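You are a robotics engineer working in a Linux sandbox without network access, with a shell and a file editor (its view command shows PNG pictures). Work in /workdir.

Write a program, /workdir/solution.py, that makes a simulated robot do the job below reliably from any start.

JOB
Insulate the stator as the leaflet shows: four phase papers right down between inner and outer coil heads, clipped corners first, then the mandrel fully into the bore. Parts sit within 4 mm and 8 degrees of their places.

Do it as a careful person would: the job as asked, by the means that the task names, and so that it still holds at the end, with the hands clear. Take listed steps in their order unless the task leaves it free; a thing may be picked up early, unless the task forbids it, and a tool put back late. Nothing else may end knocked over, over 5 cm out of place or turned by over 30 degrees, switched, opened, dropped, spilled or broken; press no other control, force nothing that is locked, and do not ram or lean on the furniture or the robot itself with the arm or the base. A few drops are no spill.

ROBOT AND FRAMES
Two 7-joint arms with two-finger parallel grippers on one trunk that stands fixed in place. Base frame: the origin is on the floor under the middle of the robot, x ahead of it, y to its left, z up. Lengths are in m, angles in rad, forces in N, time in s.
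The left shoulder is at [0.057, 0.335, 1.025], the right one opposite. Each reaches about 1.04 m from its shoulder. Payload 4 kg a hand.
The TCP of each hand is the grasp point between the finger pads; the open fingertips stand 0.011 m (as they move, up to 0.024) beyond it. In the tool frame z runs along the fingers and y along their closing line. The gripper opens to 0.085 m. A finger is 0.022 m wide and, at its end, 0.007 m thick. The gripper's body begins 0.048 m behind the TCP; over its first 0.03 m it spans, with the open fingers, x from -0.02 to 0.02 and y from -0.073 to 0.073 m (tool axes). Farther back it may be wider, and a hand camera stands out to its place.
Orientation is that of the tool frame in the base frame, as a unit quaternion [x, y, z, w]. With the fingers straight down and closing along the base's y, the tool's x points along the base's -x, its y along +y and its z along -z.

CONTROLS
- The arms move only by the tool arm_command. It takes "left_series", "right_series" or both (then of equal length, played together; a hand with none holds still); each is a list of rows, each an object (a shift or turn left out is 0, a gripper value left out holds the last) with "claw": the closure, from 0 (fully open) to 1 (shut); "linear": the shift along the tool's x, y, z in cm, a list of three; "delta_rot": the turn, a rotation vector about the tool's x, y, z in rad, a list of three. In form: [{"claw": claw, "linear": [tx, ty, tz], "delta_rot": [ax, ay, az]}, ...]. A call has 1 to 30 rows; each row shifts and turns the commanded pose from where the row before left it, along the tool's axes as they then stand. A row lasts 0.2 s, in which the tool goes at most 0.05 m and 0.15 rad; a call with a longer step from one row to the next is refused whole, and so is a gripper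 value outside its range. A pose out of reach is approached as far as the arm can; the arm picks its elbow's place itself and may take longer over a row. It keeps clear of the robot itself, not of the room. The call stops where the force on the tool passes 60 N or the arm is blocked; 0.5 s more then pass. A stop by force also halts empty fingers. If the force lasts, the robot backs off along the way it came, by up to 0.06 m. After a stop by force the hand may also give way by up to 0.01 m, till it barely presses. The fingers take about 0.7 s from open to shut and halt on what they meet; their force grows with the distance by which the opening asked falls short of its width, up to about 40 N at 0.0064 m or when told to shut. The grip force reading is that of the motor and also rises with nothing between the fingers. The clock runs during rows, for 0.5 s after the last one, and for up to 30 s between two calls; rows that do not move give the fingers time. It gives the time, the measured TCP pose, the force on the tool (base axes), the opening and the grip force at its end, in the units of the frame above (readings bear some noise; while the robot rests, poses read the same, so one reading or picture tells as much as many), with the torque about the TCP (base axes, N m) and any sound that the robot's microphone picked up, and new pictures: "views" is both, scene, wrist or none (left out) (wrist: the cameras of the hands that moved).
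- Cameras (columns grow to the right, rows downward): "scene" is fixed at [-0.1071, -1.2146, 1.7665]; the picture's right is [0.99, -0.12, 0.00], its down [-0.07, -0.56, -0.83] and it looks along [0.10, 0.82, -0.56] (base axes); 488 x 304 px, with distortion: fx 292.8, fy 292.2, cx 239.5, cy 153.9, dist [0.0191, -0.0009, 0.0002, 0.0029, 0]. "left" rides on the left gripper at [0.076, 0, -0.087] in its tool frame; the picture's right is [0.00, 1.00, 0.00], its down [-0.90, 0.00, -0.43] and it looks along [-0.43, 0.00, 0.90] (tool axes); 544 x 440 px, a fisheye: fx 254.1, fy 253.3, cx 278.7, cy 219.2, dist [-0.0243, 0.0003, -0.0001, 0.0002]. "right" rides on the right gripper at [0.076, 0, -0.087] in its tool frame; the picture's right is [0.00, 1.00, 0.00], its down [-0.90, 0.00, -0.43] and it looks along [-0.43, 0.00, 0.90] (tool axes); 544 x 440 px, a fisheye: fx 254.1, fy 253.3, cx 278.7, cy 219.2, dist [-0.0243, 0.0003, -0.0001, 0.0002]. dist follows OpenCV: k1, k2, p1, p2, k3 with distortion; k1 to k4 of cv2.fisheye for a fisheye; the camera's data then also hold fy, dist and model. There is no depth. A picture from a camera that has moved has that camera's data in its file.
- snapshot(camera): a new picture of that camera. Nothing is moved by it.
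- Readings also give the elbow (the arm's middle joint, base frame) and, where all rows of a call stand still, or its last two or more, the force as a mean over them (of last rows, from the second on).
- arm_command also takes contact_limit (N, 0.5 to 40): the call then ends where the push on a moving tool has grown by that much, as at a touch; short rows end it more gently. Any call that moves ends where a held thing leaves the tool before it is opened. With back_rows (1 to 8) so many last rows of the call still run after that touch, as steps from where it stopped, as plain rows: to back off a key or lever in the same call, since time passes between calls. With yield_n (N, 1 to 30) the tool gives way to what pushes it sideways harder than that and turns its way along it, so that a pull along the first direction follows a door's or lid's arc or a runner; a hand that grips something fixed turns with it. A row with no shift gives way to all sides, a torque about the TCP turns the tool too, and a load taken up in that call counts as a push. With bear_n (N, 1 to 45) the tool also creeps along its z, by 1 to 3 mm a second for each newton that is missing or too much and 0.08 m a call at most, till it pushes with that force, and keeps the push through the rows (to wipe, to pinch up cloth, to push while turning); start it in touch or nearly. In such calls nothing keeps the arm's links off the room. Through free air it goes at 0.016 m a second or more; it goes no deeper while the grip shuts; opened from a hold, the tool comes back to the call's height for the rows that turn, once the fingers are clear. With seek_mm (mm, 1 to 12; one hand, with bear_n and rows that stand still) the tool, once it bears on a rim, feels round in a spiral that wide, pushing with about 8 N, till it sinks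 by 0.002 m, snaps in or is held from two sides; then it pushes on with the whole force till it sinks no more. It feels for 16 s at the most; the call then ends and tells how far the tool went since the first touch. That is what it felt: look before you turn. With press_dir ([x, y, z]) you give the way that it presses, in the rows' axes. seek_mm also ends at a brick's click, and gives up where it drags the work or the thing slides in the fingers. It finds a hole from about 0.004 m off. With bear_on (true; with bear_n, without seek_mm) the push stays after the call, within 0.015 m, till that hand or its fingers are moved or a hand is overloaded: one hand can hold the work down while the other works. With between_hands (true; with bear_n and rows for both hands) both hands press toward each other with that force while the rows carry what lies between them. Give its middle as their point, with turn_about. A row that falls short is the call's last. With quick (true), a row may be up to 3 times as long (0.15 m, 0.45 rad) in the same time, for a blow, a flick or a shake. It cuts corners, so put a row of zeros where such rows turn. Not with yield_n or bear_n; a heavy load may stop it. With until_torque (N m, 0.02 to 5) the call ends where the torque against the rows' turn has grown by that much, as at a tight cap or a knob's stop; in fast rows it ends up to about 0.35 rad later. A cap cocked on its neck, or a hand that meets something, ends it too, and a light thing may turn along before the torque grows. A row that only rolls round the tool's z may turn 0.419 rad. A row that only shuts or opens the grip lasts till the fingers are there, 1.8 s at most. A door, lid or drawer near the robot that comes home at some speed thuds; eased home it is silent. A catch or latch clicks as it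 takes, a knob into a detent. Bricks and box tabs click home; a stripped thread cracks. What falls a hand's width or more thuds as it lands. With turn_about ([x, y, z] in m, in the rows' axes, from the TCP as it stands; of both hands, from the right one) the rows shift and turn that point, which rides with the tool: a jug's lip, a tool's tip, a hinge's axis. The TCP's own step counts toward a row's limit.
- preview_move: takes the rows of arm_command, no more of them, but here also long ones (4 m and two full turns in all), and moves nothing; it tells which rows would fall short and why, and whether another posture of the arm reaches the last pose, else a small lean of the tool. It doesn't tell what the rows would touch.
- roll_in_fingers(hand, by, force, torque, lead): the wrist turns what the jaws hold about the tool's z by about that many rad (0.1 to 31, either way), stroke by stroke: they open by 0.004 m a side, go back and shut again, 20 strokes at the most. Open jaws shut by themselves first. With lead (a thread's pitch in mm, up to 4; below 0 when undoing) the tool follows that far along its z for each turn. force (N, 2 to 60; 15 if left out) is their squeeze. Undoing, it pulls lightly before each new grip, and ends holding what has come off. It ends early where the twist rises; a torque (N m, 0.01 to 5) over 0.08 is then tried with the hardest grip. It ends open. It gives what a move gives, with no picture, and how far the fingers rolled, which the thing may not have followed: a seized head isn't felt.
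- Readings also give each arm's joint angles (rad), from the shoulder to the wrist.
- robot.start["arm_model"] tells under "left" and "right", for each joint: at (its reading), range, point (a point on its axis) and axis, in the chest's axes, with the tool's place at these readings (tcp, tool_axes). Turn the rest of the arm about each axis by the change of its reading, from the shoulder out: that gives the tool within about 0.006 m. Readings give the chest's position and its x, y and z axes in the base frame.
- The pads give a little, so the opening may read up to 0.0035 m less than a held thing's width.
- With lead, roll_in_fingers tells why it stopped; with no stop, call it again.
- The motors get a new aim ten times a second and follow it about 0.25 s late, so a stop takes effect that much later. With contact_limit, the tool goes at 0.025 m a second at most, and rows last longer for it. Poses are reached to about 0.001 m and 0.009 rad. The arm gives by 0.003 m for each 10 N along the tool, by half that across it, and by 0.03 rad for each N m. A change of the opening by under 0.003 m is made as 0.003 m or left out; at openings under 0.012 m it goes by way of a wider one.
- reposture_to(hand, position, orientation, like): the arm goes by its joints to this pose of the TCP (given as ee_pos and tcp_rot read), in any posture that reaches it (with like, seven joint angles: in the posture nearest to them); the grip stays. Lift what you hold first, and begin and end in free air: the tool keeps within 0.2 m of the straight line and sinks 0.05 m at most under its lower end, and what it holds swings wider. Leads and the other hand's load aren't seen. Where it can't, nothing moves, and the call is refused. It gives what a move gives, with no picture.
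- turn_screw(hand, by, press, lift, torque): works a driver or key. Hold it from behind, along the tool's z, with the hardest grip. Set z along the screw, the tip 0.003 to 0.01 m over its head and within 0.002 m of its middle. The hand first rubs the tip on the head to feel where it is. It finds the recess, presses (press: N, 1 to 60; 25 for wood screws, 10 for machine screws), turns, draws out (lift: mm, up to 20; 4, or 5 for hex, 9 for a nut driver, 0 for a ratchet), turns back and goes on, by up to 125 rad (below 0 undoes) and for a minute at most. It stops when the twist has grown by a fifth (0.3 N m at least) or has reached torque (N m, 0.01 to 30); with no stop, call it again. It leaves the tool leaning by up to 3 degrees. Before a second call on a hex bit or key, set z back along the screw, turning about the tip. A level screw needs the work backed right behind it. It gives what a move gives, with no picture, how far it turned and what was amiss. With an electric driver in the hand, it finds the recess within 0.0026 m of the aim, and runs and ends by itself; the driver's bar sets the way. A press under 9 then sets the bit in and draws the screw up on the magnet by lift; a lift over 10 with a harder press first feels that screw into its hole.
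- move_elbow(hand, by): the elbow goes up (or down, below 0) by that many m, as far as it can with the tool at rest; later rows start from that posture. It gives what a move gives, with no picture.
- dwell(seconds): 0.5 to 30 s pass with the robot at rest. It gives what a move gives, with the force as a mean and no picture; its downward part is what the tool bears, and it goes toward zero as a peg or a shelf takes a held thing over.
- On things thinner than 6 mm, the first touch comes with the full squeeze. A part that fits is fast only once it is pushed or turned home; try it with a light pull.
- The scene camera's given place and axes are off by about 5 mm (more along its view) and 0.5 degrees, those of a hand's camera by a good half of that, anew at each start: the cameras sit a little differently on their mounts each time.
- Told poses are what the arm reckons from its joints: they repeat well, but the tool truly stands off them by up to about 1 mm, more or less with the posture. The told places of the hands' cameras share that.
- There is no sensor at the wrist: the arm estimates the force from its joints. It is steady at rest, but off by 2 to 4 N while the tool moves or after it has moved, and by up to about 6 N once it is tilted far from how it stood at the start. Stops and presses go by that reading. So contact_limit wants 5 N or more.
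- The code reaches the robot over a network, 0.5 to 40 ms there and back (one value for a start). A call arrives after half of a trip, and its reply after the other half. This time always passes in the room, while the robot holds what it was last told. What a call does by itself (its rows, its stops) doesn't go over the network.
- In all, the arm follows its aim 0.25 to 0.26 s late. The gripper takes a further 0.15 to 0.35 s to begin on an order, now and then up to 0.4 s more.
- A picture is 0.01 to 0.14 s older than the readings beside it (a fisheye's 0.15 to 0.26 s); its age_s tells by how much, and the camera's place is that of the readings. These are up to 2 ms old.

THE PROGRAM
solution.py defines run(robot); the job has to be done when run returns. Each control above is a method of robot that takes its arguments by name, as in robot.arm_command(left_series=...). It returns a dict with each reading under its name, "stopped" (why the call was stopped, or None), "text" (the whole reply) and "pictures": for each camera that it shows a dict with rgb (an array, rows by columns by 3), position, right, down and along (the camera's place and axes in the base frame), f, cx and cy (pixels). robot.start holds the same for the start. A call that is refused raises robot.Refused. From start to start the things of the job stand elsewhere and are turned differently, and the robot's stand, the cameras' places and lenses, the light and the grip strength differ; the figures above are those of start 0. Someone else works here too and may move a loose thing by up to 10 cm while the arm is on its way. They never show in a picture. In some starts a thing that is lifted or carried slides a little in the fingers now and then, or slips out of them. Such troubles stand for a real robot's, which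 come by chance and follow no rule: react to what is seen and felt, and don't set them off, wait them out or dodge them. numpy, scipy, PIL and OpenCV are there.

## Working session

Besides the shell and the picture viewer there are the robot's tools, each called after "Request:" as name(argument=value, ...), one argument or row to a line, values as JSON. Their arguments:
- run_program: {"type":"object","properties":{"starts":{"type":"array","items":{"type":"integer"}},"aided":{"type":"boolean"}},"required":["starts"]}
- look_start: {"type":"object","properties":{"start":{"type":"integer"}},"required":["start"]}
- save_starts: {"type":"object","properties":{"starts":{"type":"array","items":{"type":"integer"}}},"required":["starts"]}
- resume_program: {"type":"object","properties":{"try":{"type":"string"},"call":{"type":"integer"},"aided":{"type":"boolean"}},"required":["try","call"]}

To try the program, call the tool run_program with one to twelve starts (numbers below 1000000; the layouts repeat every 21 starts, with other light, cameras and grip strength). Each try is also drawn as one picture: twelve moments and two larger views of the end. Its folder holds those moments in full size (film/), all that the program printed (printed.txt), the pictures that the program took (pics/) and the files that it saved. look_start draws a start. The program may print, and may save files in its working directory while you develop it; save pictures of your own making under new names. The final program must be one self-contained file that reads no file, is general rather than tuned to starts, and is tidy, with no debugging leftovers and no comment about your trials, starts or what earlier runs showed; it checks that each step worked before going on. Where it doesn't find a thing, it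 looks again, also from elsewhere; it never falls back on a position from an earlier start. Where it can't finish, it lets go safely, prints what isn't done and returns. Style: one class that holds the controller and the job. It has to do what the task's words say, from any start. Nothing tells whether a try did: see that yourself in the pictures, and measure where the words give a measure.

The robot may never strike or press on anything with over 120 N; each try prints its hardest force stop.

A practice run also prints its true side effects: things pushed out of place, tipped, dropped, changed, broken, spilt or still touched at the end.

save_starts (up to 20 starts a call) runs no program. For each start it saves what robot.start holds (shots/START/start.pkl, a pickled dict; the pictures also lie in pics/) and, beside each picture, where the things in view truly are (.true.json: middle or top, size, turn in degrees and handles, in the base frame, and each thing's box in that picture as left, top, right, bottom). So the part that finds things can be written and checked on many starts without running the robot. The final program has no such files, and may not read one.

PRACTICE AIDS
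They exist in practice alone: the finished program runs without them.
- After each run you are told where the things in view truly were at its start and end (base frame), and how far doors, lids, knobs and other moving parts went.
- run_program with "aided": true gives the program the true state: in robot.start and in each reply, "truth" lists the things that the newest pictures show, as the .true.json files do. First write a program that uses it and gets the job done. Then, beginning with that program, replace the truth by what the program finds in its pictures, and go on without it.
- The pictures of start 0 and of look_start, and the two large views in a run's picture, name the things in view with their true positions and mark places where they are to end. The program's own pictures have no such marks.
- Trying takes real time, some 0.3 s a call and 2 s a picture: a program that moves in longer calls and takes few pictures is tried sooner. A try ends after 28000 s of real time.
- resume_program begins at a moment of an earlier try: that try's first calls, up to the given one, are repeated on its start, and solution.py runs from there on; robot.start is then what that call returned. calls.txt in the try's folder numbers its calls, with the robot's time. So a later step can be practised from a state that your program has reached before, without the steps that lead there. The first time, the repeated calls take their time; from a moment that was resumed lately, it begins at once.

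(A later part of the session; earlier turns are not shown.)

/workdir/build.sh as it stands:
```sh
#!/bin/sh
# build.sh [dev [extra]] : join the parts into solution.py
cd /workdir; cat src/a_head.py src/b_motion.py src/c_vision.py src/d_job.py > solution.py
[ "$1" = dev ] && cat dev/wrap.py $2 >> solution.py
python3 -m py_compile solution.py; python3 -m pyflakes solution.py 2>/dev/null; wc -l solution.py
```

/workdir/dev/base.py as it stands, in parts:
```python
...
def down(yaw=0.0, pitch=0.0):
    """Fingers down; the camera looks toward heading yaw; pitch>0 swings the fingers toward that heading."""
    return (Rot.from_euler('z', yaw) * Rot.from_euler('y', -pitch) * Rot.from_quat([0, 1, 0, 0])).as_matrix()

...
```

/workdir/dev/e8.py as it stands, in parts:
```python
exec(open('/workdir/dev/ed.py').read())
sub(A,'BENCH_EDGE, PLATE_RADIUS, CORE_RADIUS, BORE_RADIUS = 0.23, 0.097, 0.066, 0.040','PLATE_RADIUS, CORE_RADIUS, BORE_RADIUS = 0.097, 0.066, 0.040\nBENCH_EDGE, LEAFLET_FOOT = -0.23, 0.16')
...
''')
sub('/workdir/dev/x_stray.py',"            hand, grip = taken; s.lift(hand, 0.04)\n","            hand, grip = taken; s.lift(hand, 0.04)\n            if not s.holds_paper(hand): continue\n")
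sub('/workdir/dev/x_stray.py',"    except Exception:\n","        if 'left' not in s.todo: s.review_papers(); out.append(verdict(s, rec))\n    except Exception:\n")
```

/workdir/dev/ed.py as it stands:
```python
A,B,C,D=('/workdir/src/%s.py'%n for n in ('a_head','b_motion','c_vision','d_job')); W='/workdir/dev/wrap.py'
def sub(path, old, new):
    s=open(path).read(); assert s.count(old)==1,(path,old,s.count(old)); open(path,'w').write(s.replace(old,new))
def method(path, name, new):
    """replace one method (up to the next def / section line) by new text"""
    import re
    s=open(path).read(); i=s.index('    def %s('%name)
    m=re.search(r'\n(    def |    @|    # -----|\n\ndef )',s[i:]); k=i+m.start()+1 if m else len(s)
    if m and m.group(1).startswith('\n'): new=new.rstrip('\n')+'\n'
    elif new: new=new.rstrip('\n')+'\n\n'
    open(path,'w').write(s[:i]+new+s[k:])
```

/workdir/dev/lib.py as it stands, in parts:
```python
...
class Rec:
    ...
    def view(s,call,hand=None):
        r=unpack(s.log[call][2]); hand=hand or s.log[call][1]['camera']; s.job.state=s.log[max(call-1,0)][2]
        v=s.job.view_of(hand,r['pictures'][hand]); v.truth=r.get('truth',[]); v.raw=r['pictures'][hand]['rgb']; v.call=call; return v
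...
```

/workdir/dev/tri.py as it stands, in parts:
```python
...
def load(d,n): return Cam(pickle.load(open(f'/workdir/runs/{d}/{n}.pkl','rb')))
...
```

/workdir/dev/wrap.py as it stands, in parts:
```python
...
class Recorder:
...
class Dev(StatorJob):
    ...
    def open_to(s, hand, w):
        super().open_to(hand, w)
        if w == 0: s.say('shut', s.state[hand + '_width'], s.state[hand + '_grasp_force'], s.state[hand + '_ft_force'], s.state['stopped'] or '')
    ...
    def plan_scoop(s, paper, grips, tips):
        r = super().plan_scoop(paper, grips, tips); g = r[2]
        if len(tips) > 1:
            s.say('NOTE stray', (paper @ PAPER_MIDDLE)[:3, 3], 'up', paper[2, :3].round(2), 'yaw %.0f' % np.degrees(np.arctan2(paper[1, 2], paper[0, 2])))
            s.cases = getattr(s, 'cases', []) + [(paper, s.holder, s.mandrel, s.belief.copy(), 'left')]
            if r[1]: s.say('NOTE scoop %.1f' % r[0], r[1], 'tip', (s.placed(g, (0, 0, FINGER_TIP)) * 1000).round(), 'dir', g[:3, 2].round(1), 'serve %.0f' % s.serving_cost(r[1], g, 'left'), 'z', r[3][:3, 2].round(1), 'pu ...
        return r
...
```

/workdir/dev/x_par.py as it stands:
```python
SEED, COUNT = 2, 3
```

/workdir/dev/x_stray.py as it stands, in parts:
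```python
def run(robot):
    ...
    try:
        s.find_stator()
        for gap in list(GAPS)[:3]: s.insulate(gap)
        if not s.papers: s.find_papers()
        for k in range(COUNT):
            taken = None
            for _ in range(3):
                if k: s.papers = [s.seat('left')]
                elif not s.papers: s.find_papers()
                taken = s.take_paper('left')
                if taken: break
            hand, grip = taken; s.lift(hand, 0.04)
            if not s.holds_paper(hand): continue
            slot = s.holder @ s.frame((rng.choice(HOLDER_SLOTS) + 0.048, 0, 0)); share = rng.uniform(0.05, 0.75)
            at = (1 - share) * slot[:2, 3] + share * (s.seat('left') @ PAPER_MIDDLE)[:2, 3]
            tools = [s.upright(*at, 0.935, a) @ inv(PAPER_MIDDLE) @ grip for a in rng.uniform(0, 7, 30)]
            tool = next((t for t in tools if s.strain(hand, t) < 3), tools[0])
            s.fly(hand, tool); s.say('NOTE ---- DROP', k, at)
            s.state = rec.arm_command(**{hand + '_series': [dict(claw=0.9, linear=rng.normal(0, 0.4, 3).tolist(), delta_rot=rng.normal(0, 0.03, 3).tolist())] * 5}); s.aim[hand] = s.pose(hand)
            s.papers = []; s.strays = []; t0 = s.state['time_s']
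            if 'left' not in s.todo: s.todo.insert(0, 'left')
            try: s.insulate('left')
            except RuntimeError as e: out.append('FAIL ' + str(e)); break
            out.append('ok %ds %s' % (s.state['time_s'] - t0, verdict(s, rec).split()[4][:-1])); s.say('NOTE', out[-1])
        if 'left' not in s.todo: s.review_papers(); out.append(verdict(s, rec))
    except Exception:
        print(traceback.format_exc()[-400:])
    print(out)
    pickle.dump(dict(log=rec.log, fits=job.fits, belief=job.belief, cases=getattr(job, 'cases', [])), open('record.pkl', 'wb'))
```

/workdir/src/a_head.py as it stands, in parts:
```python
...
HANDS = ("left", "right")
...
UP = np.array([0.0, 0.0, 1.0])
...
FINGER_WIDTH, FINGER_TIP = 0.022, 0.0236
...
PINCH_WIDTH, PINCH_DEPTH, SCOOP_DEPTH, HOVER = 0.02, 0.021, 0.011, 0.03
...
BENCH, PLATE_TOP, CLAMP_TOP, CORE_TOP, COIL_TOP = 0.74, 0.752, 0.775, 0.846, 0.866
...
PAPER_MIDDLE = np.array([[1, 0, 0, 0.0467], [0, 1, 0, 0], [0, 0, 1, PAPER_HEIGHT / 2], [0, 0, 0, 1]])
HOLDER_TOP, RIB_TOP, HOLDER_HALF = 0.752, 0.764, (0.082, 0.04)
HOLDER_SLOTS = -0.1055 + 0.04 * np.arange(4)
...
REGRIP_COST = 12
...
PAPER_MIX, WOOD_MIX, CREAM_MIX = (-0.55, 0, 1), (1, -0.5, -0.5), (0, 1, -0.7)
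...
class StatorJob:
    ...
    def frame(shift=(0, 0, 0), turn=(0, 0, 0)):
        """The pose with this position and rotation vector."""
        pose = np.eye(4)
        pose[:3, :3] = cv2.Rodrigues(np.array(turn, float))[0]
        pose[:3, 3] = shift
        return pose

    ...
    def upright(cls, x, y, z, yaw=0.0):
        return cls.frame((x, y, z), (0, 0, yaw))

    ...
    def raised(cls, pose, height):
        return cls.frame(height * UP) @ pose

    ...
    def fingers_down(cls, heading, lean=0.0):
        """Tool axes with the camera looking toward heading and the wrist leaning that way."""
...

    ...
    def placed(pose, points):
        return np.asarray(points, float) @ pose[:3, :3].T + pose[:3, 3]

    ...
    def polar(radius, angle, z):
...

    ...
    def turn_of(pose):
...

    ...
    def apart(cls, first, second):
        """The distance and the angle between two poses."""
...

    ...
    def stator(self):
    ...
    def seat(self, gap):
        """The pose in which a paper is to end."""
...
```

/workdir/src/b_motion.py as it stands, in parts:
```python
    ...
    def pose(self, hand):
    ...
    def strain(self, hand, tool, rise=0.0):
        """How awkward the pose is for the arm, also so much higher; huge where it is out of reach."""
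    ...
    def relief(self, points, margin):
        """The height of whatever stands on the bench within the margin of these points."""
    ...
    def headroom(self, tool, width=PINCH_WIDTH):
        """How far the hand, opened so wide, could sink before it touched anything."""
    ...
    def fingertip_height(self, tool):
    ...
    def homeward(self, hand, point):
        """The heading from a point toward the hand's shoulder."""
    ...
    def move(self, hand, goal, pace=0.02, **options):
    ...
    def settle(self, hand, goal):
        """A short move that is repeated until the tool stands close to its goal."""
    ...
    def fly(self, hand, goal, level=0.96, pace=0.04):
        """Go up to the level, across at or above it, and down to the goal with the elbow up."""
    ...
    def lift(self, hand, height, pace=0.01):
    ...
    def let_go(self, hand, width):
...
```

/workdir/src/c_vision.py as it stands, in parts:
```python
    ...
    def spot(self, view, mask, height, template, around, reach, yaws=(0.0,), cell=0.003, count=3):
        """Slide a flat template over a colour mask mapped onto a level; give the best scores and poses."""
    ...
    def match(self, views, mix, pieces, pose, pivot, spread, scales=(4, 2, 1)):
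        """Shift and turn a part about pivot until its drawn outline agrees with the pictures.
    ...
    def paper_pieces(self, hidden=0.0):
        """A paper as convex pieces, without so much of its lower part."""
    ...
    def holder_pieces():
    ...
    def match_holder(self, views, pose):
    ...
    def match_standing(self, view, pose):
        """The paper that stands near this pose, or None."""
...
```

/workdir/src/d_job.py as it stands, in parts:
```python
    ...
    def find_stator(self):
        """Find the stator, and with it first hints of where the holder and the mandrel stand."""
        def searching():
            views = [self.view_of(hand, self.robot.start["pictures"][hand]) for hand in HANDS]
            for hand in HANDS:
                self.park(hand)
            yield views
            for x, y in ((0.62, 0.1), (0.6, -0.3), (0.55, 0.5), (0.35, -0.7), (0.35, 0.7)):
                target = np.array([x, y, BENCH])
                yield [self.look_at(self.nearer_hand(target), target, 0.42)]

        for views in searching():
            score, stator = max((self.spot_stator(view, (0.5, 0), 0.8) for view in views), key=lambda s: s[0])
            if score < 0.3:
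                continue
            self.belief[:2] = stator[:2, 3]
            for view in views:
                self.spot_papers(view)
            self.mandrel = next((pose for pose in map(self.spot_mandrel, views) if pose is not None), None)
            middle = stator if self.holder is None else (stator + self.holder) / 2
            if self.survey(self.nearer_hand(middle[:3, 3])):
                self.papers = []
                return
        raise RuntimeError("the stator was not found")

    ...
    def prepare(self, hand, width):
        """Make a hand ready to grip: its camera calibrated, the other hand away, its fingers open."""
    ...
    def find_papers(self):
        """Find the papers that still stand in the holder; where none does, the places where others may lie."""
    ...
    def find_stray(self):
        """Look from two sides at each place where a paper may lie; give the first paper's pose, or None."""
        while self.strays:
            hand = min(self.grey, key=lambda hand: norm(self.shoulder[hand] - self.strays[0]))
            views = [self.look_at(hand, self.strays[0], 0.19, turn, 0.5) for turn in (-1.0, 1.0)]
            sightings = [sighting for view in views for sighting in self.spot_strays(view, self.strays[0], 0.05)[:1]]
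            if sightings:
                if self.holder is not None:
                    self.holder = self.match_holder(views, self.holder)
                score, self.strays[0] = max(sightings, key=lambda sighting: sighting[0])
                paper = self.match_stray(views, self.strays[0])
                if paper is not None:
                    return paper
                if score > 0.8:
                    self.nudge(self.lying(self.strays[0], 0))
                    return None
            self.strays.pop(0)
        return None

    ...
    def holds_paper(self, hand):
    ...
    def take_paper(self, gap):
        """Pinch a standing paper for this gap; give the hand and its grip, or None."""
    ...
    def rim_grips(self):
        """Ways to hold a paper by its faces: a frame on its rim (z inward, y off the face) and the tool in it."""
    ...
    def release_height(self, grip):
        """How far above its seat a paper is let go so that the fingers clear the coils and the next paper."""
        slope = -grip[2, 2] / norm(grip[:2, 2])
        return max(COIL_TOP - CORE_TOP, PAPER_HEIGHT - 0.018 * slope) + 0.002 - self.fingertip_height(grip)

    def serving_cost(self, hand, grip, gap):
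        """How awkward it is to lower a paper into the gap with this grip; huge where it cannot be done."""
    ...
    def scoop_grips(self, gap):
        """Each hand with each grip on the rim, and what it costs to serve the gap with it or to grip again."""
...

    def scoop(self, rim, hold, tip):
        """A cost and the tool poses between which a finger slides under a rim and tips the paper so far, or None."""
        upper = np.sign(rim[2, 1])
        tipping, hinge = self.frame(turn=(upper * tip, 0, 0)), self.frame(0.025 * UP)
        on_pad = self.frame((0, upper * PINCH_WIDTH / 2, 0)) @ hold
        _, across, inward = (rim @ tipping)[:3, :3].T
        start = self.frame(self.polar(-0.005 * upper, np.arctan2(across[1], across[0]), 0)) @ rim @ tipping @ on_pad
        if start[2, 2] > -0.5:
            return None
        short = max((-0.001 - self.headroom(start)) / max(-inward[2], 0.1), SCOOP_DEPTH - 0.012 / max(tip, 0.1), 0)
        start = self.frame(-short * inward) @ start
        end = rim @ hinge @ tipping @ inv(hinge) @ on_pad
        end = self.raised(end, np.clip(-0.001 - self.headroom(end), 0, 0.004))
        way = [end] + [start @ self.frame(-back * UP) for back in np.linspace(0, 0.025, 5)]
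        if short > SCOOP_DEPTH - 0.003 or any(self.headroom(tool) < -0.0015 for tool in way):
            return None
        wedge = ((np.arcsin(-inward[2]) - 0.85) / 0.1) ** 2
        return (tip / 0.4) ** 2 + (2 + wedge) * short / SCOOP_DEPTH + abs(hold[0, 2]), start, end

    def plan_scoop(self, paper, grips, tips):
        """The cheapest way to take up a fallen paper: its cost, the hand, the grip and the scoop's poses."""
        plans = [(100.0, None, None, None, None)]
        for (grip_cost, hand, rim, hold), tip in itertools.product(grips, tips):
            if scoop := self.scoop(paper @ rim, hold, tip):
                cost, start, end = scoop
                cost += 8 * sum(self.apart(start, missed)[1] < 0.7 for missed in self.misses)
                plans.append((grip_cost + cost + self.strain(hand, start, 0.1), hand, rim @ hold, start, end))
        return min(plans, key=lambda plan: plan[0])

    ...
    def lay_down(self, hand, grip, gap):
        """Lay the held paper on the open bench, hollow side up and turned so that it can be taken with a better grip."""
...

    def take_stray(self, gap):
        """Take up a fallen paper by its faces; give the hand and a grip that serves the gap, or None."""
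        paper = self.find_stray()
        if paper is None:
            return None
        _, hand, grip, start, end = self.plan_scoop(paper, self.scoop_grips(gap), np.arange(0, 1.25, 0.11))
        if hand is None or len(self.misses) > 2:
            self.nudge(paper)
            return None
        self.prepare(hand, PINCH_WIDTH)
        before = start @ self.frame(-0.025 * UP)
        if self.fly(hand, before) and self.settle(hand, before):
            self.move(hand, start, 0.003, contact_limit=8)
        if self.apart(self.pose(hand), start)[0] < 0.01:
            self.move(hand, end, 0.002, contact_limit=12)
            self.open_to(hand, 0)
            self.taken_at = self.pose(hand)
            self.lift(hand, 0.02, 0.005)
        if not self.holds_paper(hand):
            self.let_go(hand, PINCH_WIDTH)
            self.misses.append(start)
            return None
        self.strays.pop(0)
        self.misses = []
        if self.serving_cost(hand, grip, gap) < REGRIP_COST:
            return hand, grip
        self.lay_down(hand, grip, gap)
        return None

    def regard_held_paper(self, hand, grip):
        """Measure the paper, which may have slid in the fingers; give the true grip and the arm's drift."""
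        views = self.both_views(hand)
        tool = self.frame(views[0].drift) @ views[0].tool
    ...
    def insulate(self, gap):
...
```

```bash
cd /workdir && python3 - <<'E'
import pickle,numpy as np
res=pickle.load(open('/workdir/dev/holder.pkl','rb'))
A=np.array([r[2:] for r in res]); good=(A[:,3]<0.006)&(abs(A[:,4])<4); near=(A[:,3]<0.11)&~good
P=A[:,0]*A[:,1]
for th in (0.45,0.5,0.55,0.6,0.65): print(th,[(m&(P>th)).sum() for m in (good,near,~good&~near)])
for r,p,n in zip(res,P,~good):
    if n and p>0.5: print(r[:2],np.round(r[2:],3))
E
cat > dev/e9.py <<'E'
exec(open('/workdir/dev/ed.py').read())
method(C,'spot_papers','''    def spot_holder(self, view):
        """The wooden holder or None. It is taken to face the way it did before."""
        def board(u, v):
            beyond = np.maximum(abs(u) - HOLDER_HALF[0], abs(v) - HOLDER_HALF[1])
            return beyond < -0.002, abs(beyond - 0.01) < 0.007

        red, green, blue = view.rgb.transpose(2, 0, 1)
        wood = (red > 1.1 * green) & (red < 1.7 * green) & (blue < 0.75 * red) & (red > 25)
        facing = 0.0 if self.holder is None else self.turn_of(self.holder)[2]
        yaws = facing + np.radians(np.arange(-90, 90, 6))
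        for score, rough in self.spot(view, wood, HOLDER_TOP, board, self.belief, 0.48, yaws, 0.004):
            fit = self.match([view], WOOD_MIX, self.holder_pieces(), rough, rough, (0.01, 0.01, 0, 0, 0, 0.1), (3, 1))
            if score * fit.likeness > 0.5:
                return fit.pose
        return None

    def spot_papers(self, view):
        """Note the holder, and the papers in it where the picture shows more of them than are known."""
        found = self.spot_holder(view)
        if found is not None:
            self.holder = found
            for holder in (found, found @ self.frame(turn=np.pi * UP)):
                papers = [self.match_standing(view, holder @ self.frame((x, 0, HOLDER_TOP))) for x in HOLDER_SLOTS]
                papers = [paper for paper in papers if paper is not None]
                if len(papers) > len(self.papers):
                    self.holder, self.papers = holder, papers
''')
method(C,'match_holder','')
sub(D,'''                if self.holder is not None:
                    self.holder = self.match_holder(views, self.holder)
''','''                self.holder = next((pose for pose in map(self.spot_holder, views) if pose is not None), self.holder)
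''')
sub(D,'slope = -grip[2, 2] / norm(grip[:2, 2])','slope = -grip[2, 2] / max(norm(grip[:2, 2]), 0.01)')
sub('/workdir/dev/x_stray.py',"                elif not s.papers: s.find_papers()\n","                elif not s.papers: s.find_papers()\n                if not s.papers: s.insulate('left'); s.papers = [s.seat('left')]\n")
sub('/workdir/dev/x_stray.py',"                taken = s.take_paper('left')\n","                if 'left' not in s.todo: s.todo.insert(0, 'left')\n                taken = s.take_paper('left')\n")
E
python3 dev/e9.py
cat > dev/x_arch.py <<'E'

def run(robot):
    rec = Recorder(robot); job = s = Dev(rec); job.fits = []; out = {}
    try:
        s.find_stator(); s.find_papers(); taken = None
        while not taken:
            if not s.papers: s.find_papers()
            taken = s.take_paper('left')
        hand, grip = taken; s.lift(hand, 0.04)
        place = s.placed(s.stator, (-0.16, -0.0, BENCH)); plans = []
        T = np.radians(np.arange(0, 360, 20))
        for heading, roll in itertools.product(T, T):
            tool = s.fingers_down(heading, 0.8) @ s.frame(turn=roll * UP); paper = tool @ inv(grip)
            if paper[2, 0] > 0.6:
                low = s.placed(paper, s.paper_pieces())[..., 2].min()
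                tool = s.upright(*(place - (paper @ PAPER_MIDDLE)[:3, 3])[:2], BENCH + 0.002 - low) @ tool
                plans.append((s.strain(hand, tool, 0.1) - 5 * paper[2, 0] + 5 * abs(paper[0, 2]), s.raised(tool, max(0.002 - s.headroom(tool), 0))))
        s.fly(hand, min(plans, key=lambda p: p[0])[1]); s.open_to(hand, 0.02); s.move(hand, s.aim[hand] @ s.frame(-0.03 * UP), 0.005)
        combos = list(itertools.product(ANG, SLANT, SLIDE)); np.random.default_rng(int(s.state['time_s'] * 100)).shuffle(combos)
        for tip, slant, slide in combos:
            s.strays = [place]; paper = s.find_stray()
            if paper is None: out['lost'] = 1; break
            place = (paper @ PAPER_MIDDLE)[:3, 3]
            if paper[2, 0] < 0.9: out['boat'] = 1; break
            opts = []
            for rim, hold in s.rim_grips():
                if abs(rim[1, 3]) < 0.001 and abs(abs(hold[0, 2]) - np.sin(slant)) < 0.01:
                    sc = s.scoop(paper @ rim, hold, tip)
                    if sc: opts += [(s.strain(h, sc[1], 0.1) + 150 * (sc[2] - sc[1])[:2, 3] @ (place - s.placed(s.stator, (-0.16, 0, 0)))[:2] / 0.01, h, sc) for h in s.grey]
            if not opts: out[tip, slant, slide] = 'n/a'; continue
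            _, hand, (_, start, end) = min(opts, key=lambda o: o[0]); s.prepare(hand, PINCH_WIDTH)
            before = start @ s.frame(-0.025 * UP); s.fly(hand, before); s.settle(hand, before)
            s.move(hand, start, 0.003, contact_limit=8)
            way = (paper @ PAPER_MIDDLE)[:3, 3] - s.placed(start, FINGER_TIP * UP); way = paper[:3, 2] * np.sign(way @ paper[:3, 2])
            if slide: s.move(hand, s.frame(slide * way) @ start, 0.002, contact_limit=12)
            s.move(hand, end, 0.002, contact_limit=12); s.open_to(hand, 0); s.lift(hand, 0.005)
            ok = s.holds_paper(hand); out[tip, slant, slide] = s.state[hand + '_width'] if ok else 0
            s.lift(hand, -0.005); s.open_to(hand, PINCH_WIDTH); s.move(hand, before, 0.004)
    except Exception:
        print(traceback.format_exc()[-400:])
    print(' '.join('%s:%s' % (str(k).replace(' ', ''), v) for k, v in sorted(out.items(), key=str)))
    pickle.dump(dict(log=rec.log, fits=job.fits, belief=job.belief, cases=getattr(job, 'cases', [])), open('record.pkl', 'wb'))
E
echo "ANG, SLANT, SLIDE = (0.77, 0.88, 1.0, 1.1), (0, 0.35, 0.7), (0, 0.009)" > dev/x_par.py; ./build.sh dev "dev/x_par.py dev/x_arch.py"
```

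```text
0.45 [np.int64(276), np.int64(7), np.int64(9)]
0.5 [np.int64(270), np.int64(5), np.int64(4)]
0.55 [np.int64(260), np.int64(4), np.int64(0)]
0.6 [np.int64(250), np.int64(3), np.int64(0)]
0.65 [np.int64(238), np.int64(2), np.int64(0)]
('/029_start1', 252) [ 0.809  0.687 32.845  0.048 -1.1    0.458]
('/029_start3', 290) [7.7400e-01 8.8800e-01 3.2871e+01 8.0000e-03 1.5500e-01 4.0500e-01]
('/030_start2', 562) [ 0.751  0.704 21.335  0.024 -0.615  0.23 ]
('/030_start5', 21) [  0.854   0.614  16.144   0.46  -88.672   0.313]
('/030_start5', 130) [  0.873   0.602  18.621   0.46  -88.074   0.313]
('/030_start5', 243) [  0.813   0.627  18.099   0.46  -89.299   0.312]
('/030_start5', 284) [ 8.4500e-01  7.1400e-01  3.3971e+01  6.0000e-03 -3.6900e-01  2.9100e-01]
('/030_start5', 330) [  0.858   0.623  16.214   0.46  -87.612   0.313]
('/030_start5', 382) [ 9.2800e-01  8.9300e-01  3.1779e+01  1.2000e-02 -1.8000e-02  3.6800e-01]
1441 solution.py
```

Request:
run_program(
  starts=[4,5],
  aided=true,
)

```text
start 4: the program ran to its end; ended at 1066 s after 514 calls; force stops 0; side effects: none; picture: runs/031_start4/film.png
truly, at the start (base frame, m): curved phase paper middle [0.538, 0.212, 0.77], turned 11.0 degrees; curved phase paper middle [0.578, 0.219, 0.77], turned 11.0 degrees; curved phase paper middle [0.617, 0.227, 0.77], turned 11.0 degrees; curved phase paper middle [0.656, 0.234, 0.77], turned 11.0 degrees; short stepped mandrel middle [0.747, -0.201, 0.793], turned -173.0 degrees; phase paper holder middle [0.596, 0.223, 0.752], turned 11.0 degrees
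truly, at the end (base frame, m): curved phase paper middle [0.554, 0.03, 0.744], turned 89.0 degrees; curved phase paper middle [0.578, 0.219, 0.77], turned 11.0 degrees; curved phase paper middle [0.617, 0.227, 0.77], turned 11.0 degrees; curved phase paper middle [0.656, 0.234, 0.77], turned 11.0 degrees; short stepped mandrel middle [0.747, -0.201, 0.793], turned -173.0 degrees; phase paper holder middle [0.596, 0.223, 0.752], turned 11.0 degrees; leaflet middle [0.979, -0.049, 0.873], turned -91.0 degrees; ball bearing middle [0.61, -0.44, 0.744], turned -90.0 degrees; brass spacer middle [0.7, -0.43, 0.744], turned -90.0 degrees; ball bearing middle [0.61, -0.51, 0.744], turned -90.0 degrees; preload washer middle [0.61, -0.59, 0.759], turned -90.0 degrees
truly, parts that move: brown spares mailer right inner wall turns from 90 (shut) to 0 (open) degrees: 0 at the start, 0 to 0 on the way, 0 at the end; brown spares mailer right wall top turns from 90 (shut) to 0 (open) degrees: 0 at the start, 0 to 0 on the way, 0 at the end
(0.77,0,0):0 (0.77,0,0.009):0 (0.77,0.35,0):0 (0.77,0.35,0.009):0.0012 (0.77,0.7,0):0 (0.77,0.7,0.009):0.0008 (0.88,0,0):0 (0.88,0,0.009):0 (0.88,0.35,0):0.0012 (0.88,0.35,0.009):0 (0.88,0.7,0):0 (0.88,0.7,0.009):0.0012 (1.0,0,0):0 (1.0,0,0.009):0 (1.0,0.35,0):0 (1.0,0.35,0.009):0 (1.0,0.7,0):0 (1.0,0.7,0.009):0.0012 (1.1,0,0):0 (1.1,0,0.009):0 (1.1,0.35,0):0 (1.1,0.35,0.009):0 (1.1,0.7,0):0 (1.1,0.7,0.009):0

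start 5: the program ran to its end; ended at 1076 s after 516 calls; force stops 0; side effects: none; picture: runs/031_start5/film.png
truly, at the start (base frame, m): curved phase paper middle [0.514, 0.231, 0.77], turned -15.0 degrees; curved phase paper middle [0.553, 0.221, 0.77], turned -15.0 degrees; curved phase paper middle [0.591, 0.211, 0.77], turned -15.0 degrees; curved phase paper middle [0.63, 0.2, 0.77], turned -15.0 degrees; short stepped mandrel middle [0.552, -0.197, 0.793], turned -60.0 degrees; cream terminal board middle [0.61, 0.48, 0.751], turned -10.0 degrees; phase paper holder middle [0.57, 0.216, 0.752], turned -15.0 degrees; brown spares mailer right inner wall middle [0.6, 0.598, 0.741], turned to 0.0 degrees (shut 90.0, open 0.0); brown spares mailer right wall top middle [0.6, 0.63, 0.741], turned to 0.0 degrees (shut 90.0, open 0.0); brown spares mailer right front ear middle [0.516, 0.67, 0.741], turned to -0.0 degrees (shut 90.0, open 0.0); brown spares mailer right outer wall middle [0.6, 0.662, 0.741], turned to -0.0 degrees (shut 90.0, open 0.0)
truly, at the end (base frame, m): curved phase paper middle [0.514, 0.231, 0.77], turned -15.0 degrees; curved phase paper middle [0.499, 0.044, 0.744], turned 84.0 degrees; curved phase paper middle [0.591, 0.211, 0.77], turned -15.0 degrees; curved phase paper middle [0.63, 0.2, 0.77], turned -15.0 degrees; short stepped mandrel middle [0.552, -0.197, 0.793], turned -60.0 degrees; phase paper holder middle [0.57, 0.216, 0.752], turned -15.0 degrees; cream terminal board middle [0.61, 0.48, 0.751], turned -10.0 degrees; ball bearing middle [0.56, -0.44, 0.744], turned -90.0 degrees; ball bearing middle [0.56, -0.51, 0.744], turned -90.0 degrees; preload washer middle [0.56, -0.59, 0.759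], turned -90.0 degrees; washer rest middle [0.56, -0.59, 0.749], turned -90.0 degrees
truly, parts that move: brown spares mailer right inner wall turns from 90 (shut) to 0 (open) degrees: 0 at the start, 0 to 0 on the way, 0 at the end; brown spares mailer right wall top turns from 90 (shut) to 0 (open) degrees: 0 at the start, 0 to 0 on the way, 0 at the end; brown spares mailer right front ear turns from 90 (shut) to 0 (open) degrees: -0 at the start, -0 to -0 on the way, -0 at the end; brown spares mailer right outer wall turns from 90 (shut) to 0 (open) degrees: -0 at the start, -0 to -0 on the way, -0 at the end
(0.77,0,0):0 (0.77,0,0.009):0 (0.77,0.35,0):0 (0.77,0.35,0.009):0.0008 (0.77,0.7,0):0.0012 (0.77,0.7,0.009):0.0008 (0.88,0,0):0 (0.88,0,0.009):0 (0.88,0.35,0):0.0012 (0.88,0.35,0.009):0.0008 (0.88,0.7,0):0.0012 (0.88,0.7,0.009):0.0008 (1.0,0,0):0 (1.0,0,0.009):0 (1.0,0.35,0):0 (1.0,0.35,0.009):0 (1.0,0.7,0):0.0012 (1.0,0.7,0.009):0.0012 (1.1,0,0):0 (1.1,0,0.009):0 (1.1,0.35,0):0 (1.1,0.35,0.009):0 (1.1,0.7,0):0 (1.1,0.7,0.009):0
```

```bash
cd /workdir && cat > dev/e10.py <<'E'
exec(open('/workdir/dev/ed.py').read())
sub(C,'if score * fit.likeness > 0.5:','if score * fit.likeness > 0.55:')
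method(D,'scoop','''    def scoop(self, rim, hold, tip):
        """A cost and the tool's path as a finger slides under a rim and tips the paper so far, or None."""
        upper = np.sign(rim[2, 1])
        tipping, hinge = self.frame(turn=(upper * tip, 0, 0)), self.frame(0.025 * UP)
        on_pad = self.frame((0, upper * PINCH_WIDTH / 2, 0)) @ hold
        _, across, inward = (rim @ tipping)[:3, :3].T
        forward = self.polar(upper, np.arctan2(across[1], across[0]), 0)
        start = self.frame(-0.005 * forward) @ rim @ tipping @ on_pad
        if start[2, 2] > -0.5:
            return None
        short = max((-0.001 - self.headroom(start)) / max(-inward[2], 0.1), SCOOP_DEPTH - 0.012 / max(tip, 0.1), 0)
        # Only a finger's corner gets under a low rim of a paper that lies hollow side down.
        if short > (0.005 if upper < 0 and abs(hold[0, 2]) < 0.5 else 0.008):
            return None
        start = self.frame(-short * inward) @ start
        under = self.frame((0.005 + min(short, 0.004)) * forward) @ start
        end = rim @ hinge @ tipping @ inv(hinge) @ on_pad
        end = self.raised(end, np.clip(-0.001 - self.headroom(end), 0, 0.004))
        approach = [start @ self.frame(-back * UP) for back in np.linspace(0.025, 0, 5)]
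        if any(self.headroom(tool) < -0.0015 for tool in [end, under] + approach):
            return None
        wedge = ((np.arcsin(-inward[2]) - 0.85) / 0.1) ** 2
        cost = (tip / 0.4) ** 2 + (2 + wedge) * short / SCOOP_DEPTH + abs(hold[0, 2])
        return cost, [approach[0], start, under, end]
''')
method(D,'plan_scoop','''    def repeats(self, way):
        """How often a finger has come at the fallen paper from about this direction in vain."""
        return sum(way @ tried > 0.85 for _, tried in self.misses)

    def plan_scoop(self, paper, grips, tips):
        """The cheapest way to take up a fallen paper: its cost, the hand, the grip and the tool's path."""
        plans = [(100.0, None, None, None)]
        for (grip_cost, hand, rim, hold), tip in itertools.product(grips, tips):
            if scoop := self.scoop(paper @ rim, hold, tip):
                cost, path = scoop
                cost += grip_cost + self.strain(hand, path[1], 0.1) + 8 * self.repeats(path[1][:3, 2])
                plans.append((cost, hand, rim @ hold, path))
        return min(plans, key=lambda plan: plan[0])
''')
method(D,'nudge','''    def plan_nudge(self, paper):
        """The hand, and the poses between which its shut fingers push a paper toward more room."""
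        middle = (paper @ PAPER_MIDDLE)[:3, 3]
        edges = self.placed(paper, self.paper_pieces()).reshape(-1, 4, 3)
        points = np.linspace(edges[:, 0], edges[:, 1], 8).reshape(-1, 3)
        plans = []
        for angle, aside in itertools.product(np.radians(np.arange(0, 360, 20)), (0, 0.014, -0.014)):
            lane = self.upright(*middle[:2], BENCH, angle) @ self.frame((0, aside, 0))
            way = lane[:3, 0]
            along, off, height = self.placed(inv(lane), points).T
            ahead = self.relief(middle + np.outer((0.025, 0.045, 0.065, 0.085), way), 0.02) - BENCH
            cost = 30 * np.sum(ahead > height.min() + 0.004) + 4 * way @ self.stator[:3, 0] + 200 * abs(aside)
            for hand, turn, lean, roll in itertools.product(HANDS, (-0.8, 0, 0.8), (0.1, 0.45, 0.8), (0, 1.5, -1.5)):
                tool = self.fingers_down(self.homeward(hand, middle) + turn, lean) @ self.frame(turn=roll * UP)
                first = along[abs(off) < 0.02].min(initial=0) - 0.006 - abs(way @ tool[:3, :2]) @ (0.011, 0.007)
                path = [self.frame(self.placed(lane, (first + run, 0, 0))) @ tool @ self.frame(-FINGER_TIP * UP)
                        for run in np.linspace(0, 0.048, 5)]
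                rise = -min(self.headroom(at, 0) for at in path)
                if rise - 0.005 * lean < height[abs(off) < 0.007].max(initial=0) - 0.002:
                    ends = [self.raised(at, rise) for at in path[::4]]
                    strain = sum(self.strain(hand, at, 0.1) for at in ends)
                    plans.append((cost + 40 * self.repeats(way) + 3 * lean + strain, hand, *ends))
        cost, *plan = min(plans, key=lambda plan: plan[0], default=(np.inf,))
        if cost > 200:
            raise RuntimeError("a fallen paper cannot be taken up")
        return plan

    def nudge(self, paper):
        """Push a paper that no finger can get under to another place."""
        hand, start, end = self.plan_nudge(paper)
        push = (end - start)[:3, 3]
        self.misses.append(((paper @ PAPER_MIDDLE)[:3, 3], push / norm(push)))
        self.prepare(hand, 0)
        if self.fly(hand, self.raised(start, 0.015)):
            self.move(hand, start, 0.003, contact_limit=8)
        if self.apart(self.pose(hand), start)[0] < 0.004 and self.move(hand, end, 0.004, contact_limit=8):
            self.strays[0] = self.strays[0] + 0.6 * push
        self.lift(hand, 0.04)
''')
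method(D,'take_stray','''    def take_stray(self, gap):
        """Take up a fallen paper by its faces; give the hand and a grip that serves the gap, or None."""
        paper = self.find_stray()
        if paper is None:
            return None
        place = (paper @ PAPER_MIDDLE)[:3, 3]
        self.misses = [miss for miss in self.misses if norm(miss[0] - place) < 0.015]
        _, hand, grip, path = self.plan_scoop(paper, self.scoop_grips(gap), np.linspace(0, 1, 10))
        if hand is None or len(self.misses) > 2:
            self.nudge(paper)
            return None
        before, start, under, end = path
        self.prepare(hand, PINCH_WIDTH)
        if self.fly(hand, before) and self.settle(hand, before):
            self.move(hand, start, 0.003, contact_limit=8)
        if self.apart(self.pose(hand), start)[0] < 0.01:
            for tool in (under, end):
                self.move(hand, tool, 0.002, contact_limit=12)
            self.open_to(hand, 0)
            self.taken_at = self.pose(hand)
            self.lift(hand, 0.02, 0.005)
        if not self.holds_paper(hand):
            self.let_go(hand, PINCH_WIDTH)
            self.misses.append((place, start[:3, 2]))
            return None
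        self.strays.pop(0)
        self.misses = []
        if self.serving_cost(hand, grip, gap) < REGRIP_COST:
            return hand, grip
        self.lay_down(hand, grip, gap)
        return None
''')
sub(W,"'z', r[3][:3, 2].round(1), 'push', ((r[4] - r[3])[:3, 3] * 1000).round())","'z', r[3][1][:3, 2].round(1), 'push', ((r[3][3] - r[3][1])[:3, 3] * 1000).round())")
E
python3 dev/e10.py; cat > dev/t15.py <<'E'
exec(open('/workdir/dev/lib.py').read())
from multiprocessing import Pool
R=Rec('026_start0'); s=R.job; s.state=R.log[0][2]
cases=list(pickle.load(open('/workdir/dev/cases.pkl','rb')))
for d in sorted(glob.glob('/workdir/runs/029_*')+glob.glob('/workdir/runs/030_start[45]')+sum((glob.glob(f'/workdir/runs/{a}*') for a in sys.argv[1:]),[])):
    last=None
    for c in pickle.load(open(d+'/record.pkl','rb'))['cases']:
        p=(c[0]@PAPER_MIDDLE)[:3,3]
        if (last is None or norm(p-last)>0.04) and (p[2]>0.7465 or c[0][2,0]>0): cases.append(c)
        last=p
def one(k):
    paper,s.holder,s.mandrel,b=cases[k][:4]; s.belief[:len(b)]=b; t=time.time()
    c,h,g,path=s.plan_scoop(paper,s.scoop_grips('left'),np.linspace(0,1,10)); p=(paper@PAPER_MIDDLE)[:3,3]
    o='%d r%.3f z%.3f up%s: %.0f %s'%(k,norm(p[:2]-s.belief[:2]),p[2],paper[2,:3].round(1),c,h)
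    if p[2]>0.7465 or h is None:
        try: h,a,b=s.plan_nudge(paper); o+=' | nudge %s tipz %.3f lean %.0f out %.1f'%(h,s.fingertip_height(a),np.degrees(np.arccos(-a[2,2])),(b-a)[:2,3]@(p[:2]-s.belief[:2])/0.048/norm(p[:2]-s.belief[:2]))
        except RuntimeError as e: o+=' | no nudge'
    return o+' %.0fs'%(time.time()-t)
with Pool(2) as P: print('\n'.join(o for o in P.map(one,range(len(cases))) if '|' in o or 'up[1' in o))
E
time python3 dev/t15.py
```

```text
multiprocessing.pool.RemoteTraceback: 
"""
Traceback (most recent call last):
  File "/workdir/dev/t15.py", line 13, in one
    c,h,g,path=s.plan_scoop(paper,s.scoop_grips('left'),np.linspace(0,1,10)); p=(paper@PAPER_MIDDLE)[:3,3]
               ~~~~~~~~~~~~^^^^^^^^^^^^^^^^^^^^^^^^^^^^^^^^^^^^^^^^^^^^^^^^^
  File "<string>", line 1015, in plan_scoop
ValueError: matmul: Input operand 0 does not have enough dimensions (has 0, gufunc core with signature (n?,k),(k,m?)->(n?,m?) requires 1)
"""

The above exception was the direct cause of the following exception:

Traceback (most recent call last):
  File "/workdir/dev/t15.py", line 19, in <module>
    with Pool(2) as P: print('\n'.join(o for o in P.map(one,range(len(cases))) if '|' in o or 'up[1' in o))
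                                                  ~~~~~^^^^^^^^^^^^^^^^^^^^^^^
ValueError: matmul: Input operand 0 does not have enough dimensions (has 0, gufunc core with signature (n?,k),(k,m?)->(n?,m?) requires 1)

real	0m28.688s
user	0m56.403s
sys	0m0.073s
```

```bash
cd /workdir && sed -i 's/^def one(k):/def one(k):\n    global path/' dev/t15.py; python3 - <<'E'
import pickle,numpy as np
c=pickle.load(open('/workdir/dev/cases.pkl','rb')); print([np.shape(x) for x in c[0]], [np.shape(x) for x in c[-1]])
E
sed -n '/def plan_scoop/,/return min/p' src/d_job.py | tail -6; grep -n "paper @ rim" src/d_job.py
```

```text
[(4, 4), (4, 4), (4, 4), (15,), ()] [(4, 4), (4, 4), (4, 4), (15,), ()]
        for (grip_cost, hand, rim, hold), tip in itertools.product(grips, tips):
            if scoop := self.scoop(paper @ rim, hold, tip):
                cost, path = scoop
                cost += grip_cost + self.strain(hand, path[1], 0.1) + 8 * self.repeats(path[1][:3, 2])
                plans.append((cost, hand, rim @ hold, path))
        return min(plans, key=lambda plan: plan[0])
249:            if scoop := self.scoop(paper @ rim, hold, tip):
```

```bash
cd /workdir && sed -i '/global path/d; s/^cases=list(pickle.load(open(\(.*\))))$/cases=[c for c in pickle.load(open(\1)) if c[0] is not None]/' dev/t15.py; time python3 dev/t15.py
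```

```text
0 r0.129 z0.751 up[ 1.  -0.2  0. ]: 16 right | nudge right tipz 0.755 lean 26 out 0.8 2s
1 r0.106 z0.753 up[-0.9  0.   0.5]: 12 left | nudge left tipz 0.757 lean 26 out 0.6 2s
2 r0.235 z0.773 up[ 0. -0.  1.]: 0 left | nudge left tipz 0.764 lean 6 out -0.2 3s
3 r0.167 z0.753 up[-0.9  0.2 -0.4]: 13 right | nudge left tipz 0.764 lean 6 out -0.2 2s
6 r0.264 z0.773 up[0. 0. 1.]: 1 left | nudge left tipz 0.764 lean 6 out 0.7 3s
8 r0.219 z0.751 up[1.  0.2 0. ]: 3 left | nudge left tipz 0.752 lean 6 out 0.6 2s
9 r0.174 z0.766 up[-1.  0.  0.]: 16 right | nudge right tipz 0.765 lean 6 out -0.6 3s
10 r0.161 z0.767 up[-1.  -0.1  0.1]: 15 right | nudge right tipz 0.765 lean 6 out -0.4 2s
11 r0.144 z0.764 up[ 1.  -0.1 -0. ]: 18 right | nudge right tipz 0.765 lean 6 out -0.7 2s
12 r0.113 z0.755 up[-0.6 -0.   0.8]: 9 right | nudge right tipz 0.768 lean 46 out -0.7 2s
15 r0.152 z0.748 up[ 1.  -0.1 -0. ]: 16 left | nudge left tipz 0.741 lean 6 out 0.7 2s
16 r0.159 z0.762 up[-0.7 -0.2 -0.7]: 12 right | nudge left tipz 0.765 lean 6 out -0.5 3s
17 r0.295 z0.784 up[-0. -0.  1.]: 0 left | nudge left tipz 0.765 lean 6 out -0.2 3s
18 r0.117 z0.749 up[-0.9  0.2  0.3]: 13 right | nudge left tipz 0.743 lean 26 out 0.4 2s
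19 r0.118 z0.746 up[-1.   0.3  0. ]: 100 None | nudge left tipz 0.755 lean 26 out 0.8 2s
20 r0.203 z0.753 up[-0.9  0.  -0.5]: 15 left | nudge left tipz 0.751 lean 6 out -0.5 2s
21 r0.209 z0.768 up[1. 0. 0.]: 9 right | nudge left tipz 0.764 lean 6 out 0.7 2s
22 r0.143 z0.752 up[-0.9 -0.3 -0.3]: 15 left | nudge right tipz 0.750 lean 6 out -0.1 2s
23 r0.106 z0.752 up[-0.9 -0.1  0.5]: 14 right | nudge left tipz 0.749 lean 26 out 0.2 2s
24 r0.145 z0.756 up[ 0.9  0.4 -0.1]: 19 left | nudge left tipz 0.758 lean 26 out -0.5 2s
25 r0.212 z0.751 up[-0.9  0.1  0.4]: 14 right | nudge left tipz 0.752 lean 6 out 0.0 2s
26 r0.183 z0.748 up[-0.9  0.3 -0.1]: 13 left | nudge left tipz 0.740 lean 6 out 0.4 2s
27 r0.105 z0.751 up[ 0.8 -0.   0.5]: 100 None | nudge left tipz 0.749 lean 26 out 0.5 2s
28 r0.128 z0.752 up[-0.9  0.5  0.1]: 12 left | nudge left tipz 0.753 lean 6 out -0.0 2s
real	0m32.868s
user	0m58.914s
sys	0m0.106s
```

```bash
cd /workdir && echo "SEED, COUNT = 2, 5" > dev/x_par.py; ./build.sh dev "dev/x_par.py dev/x_stray.py"
```

```text
1460 solution.py
```

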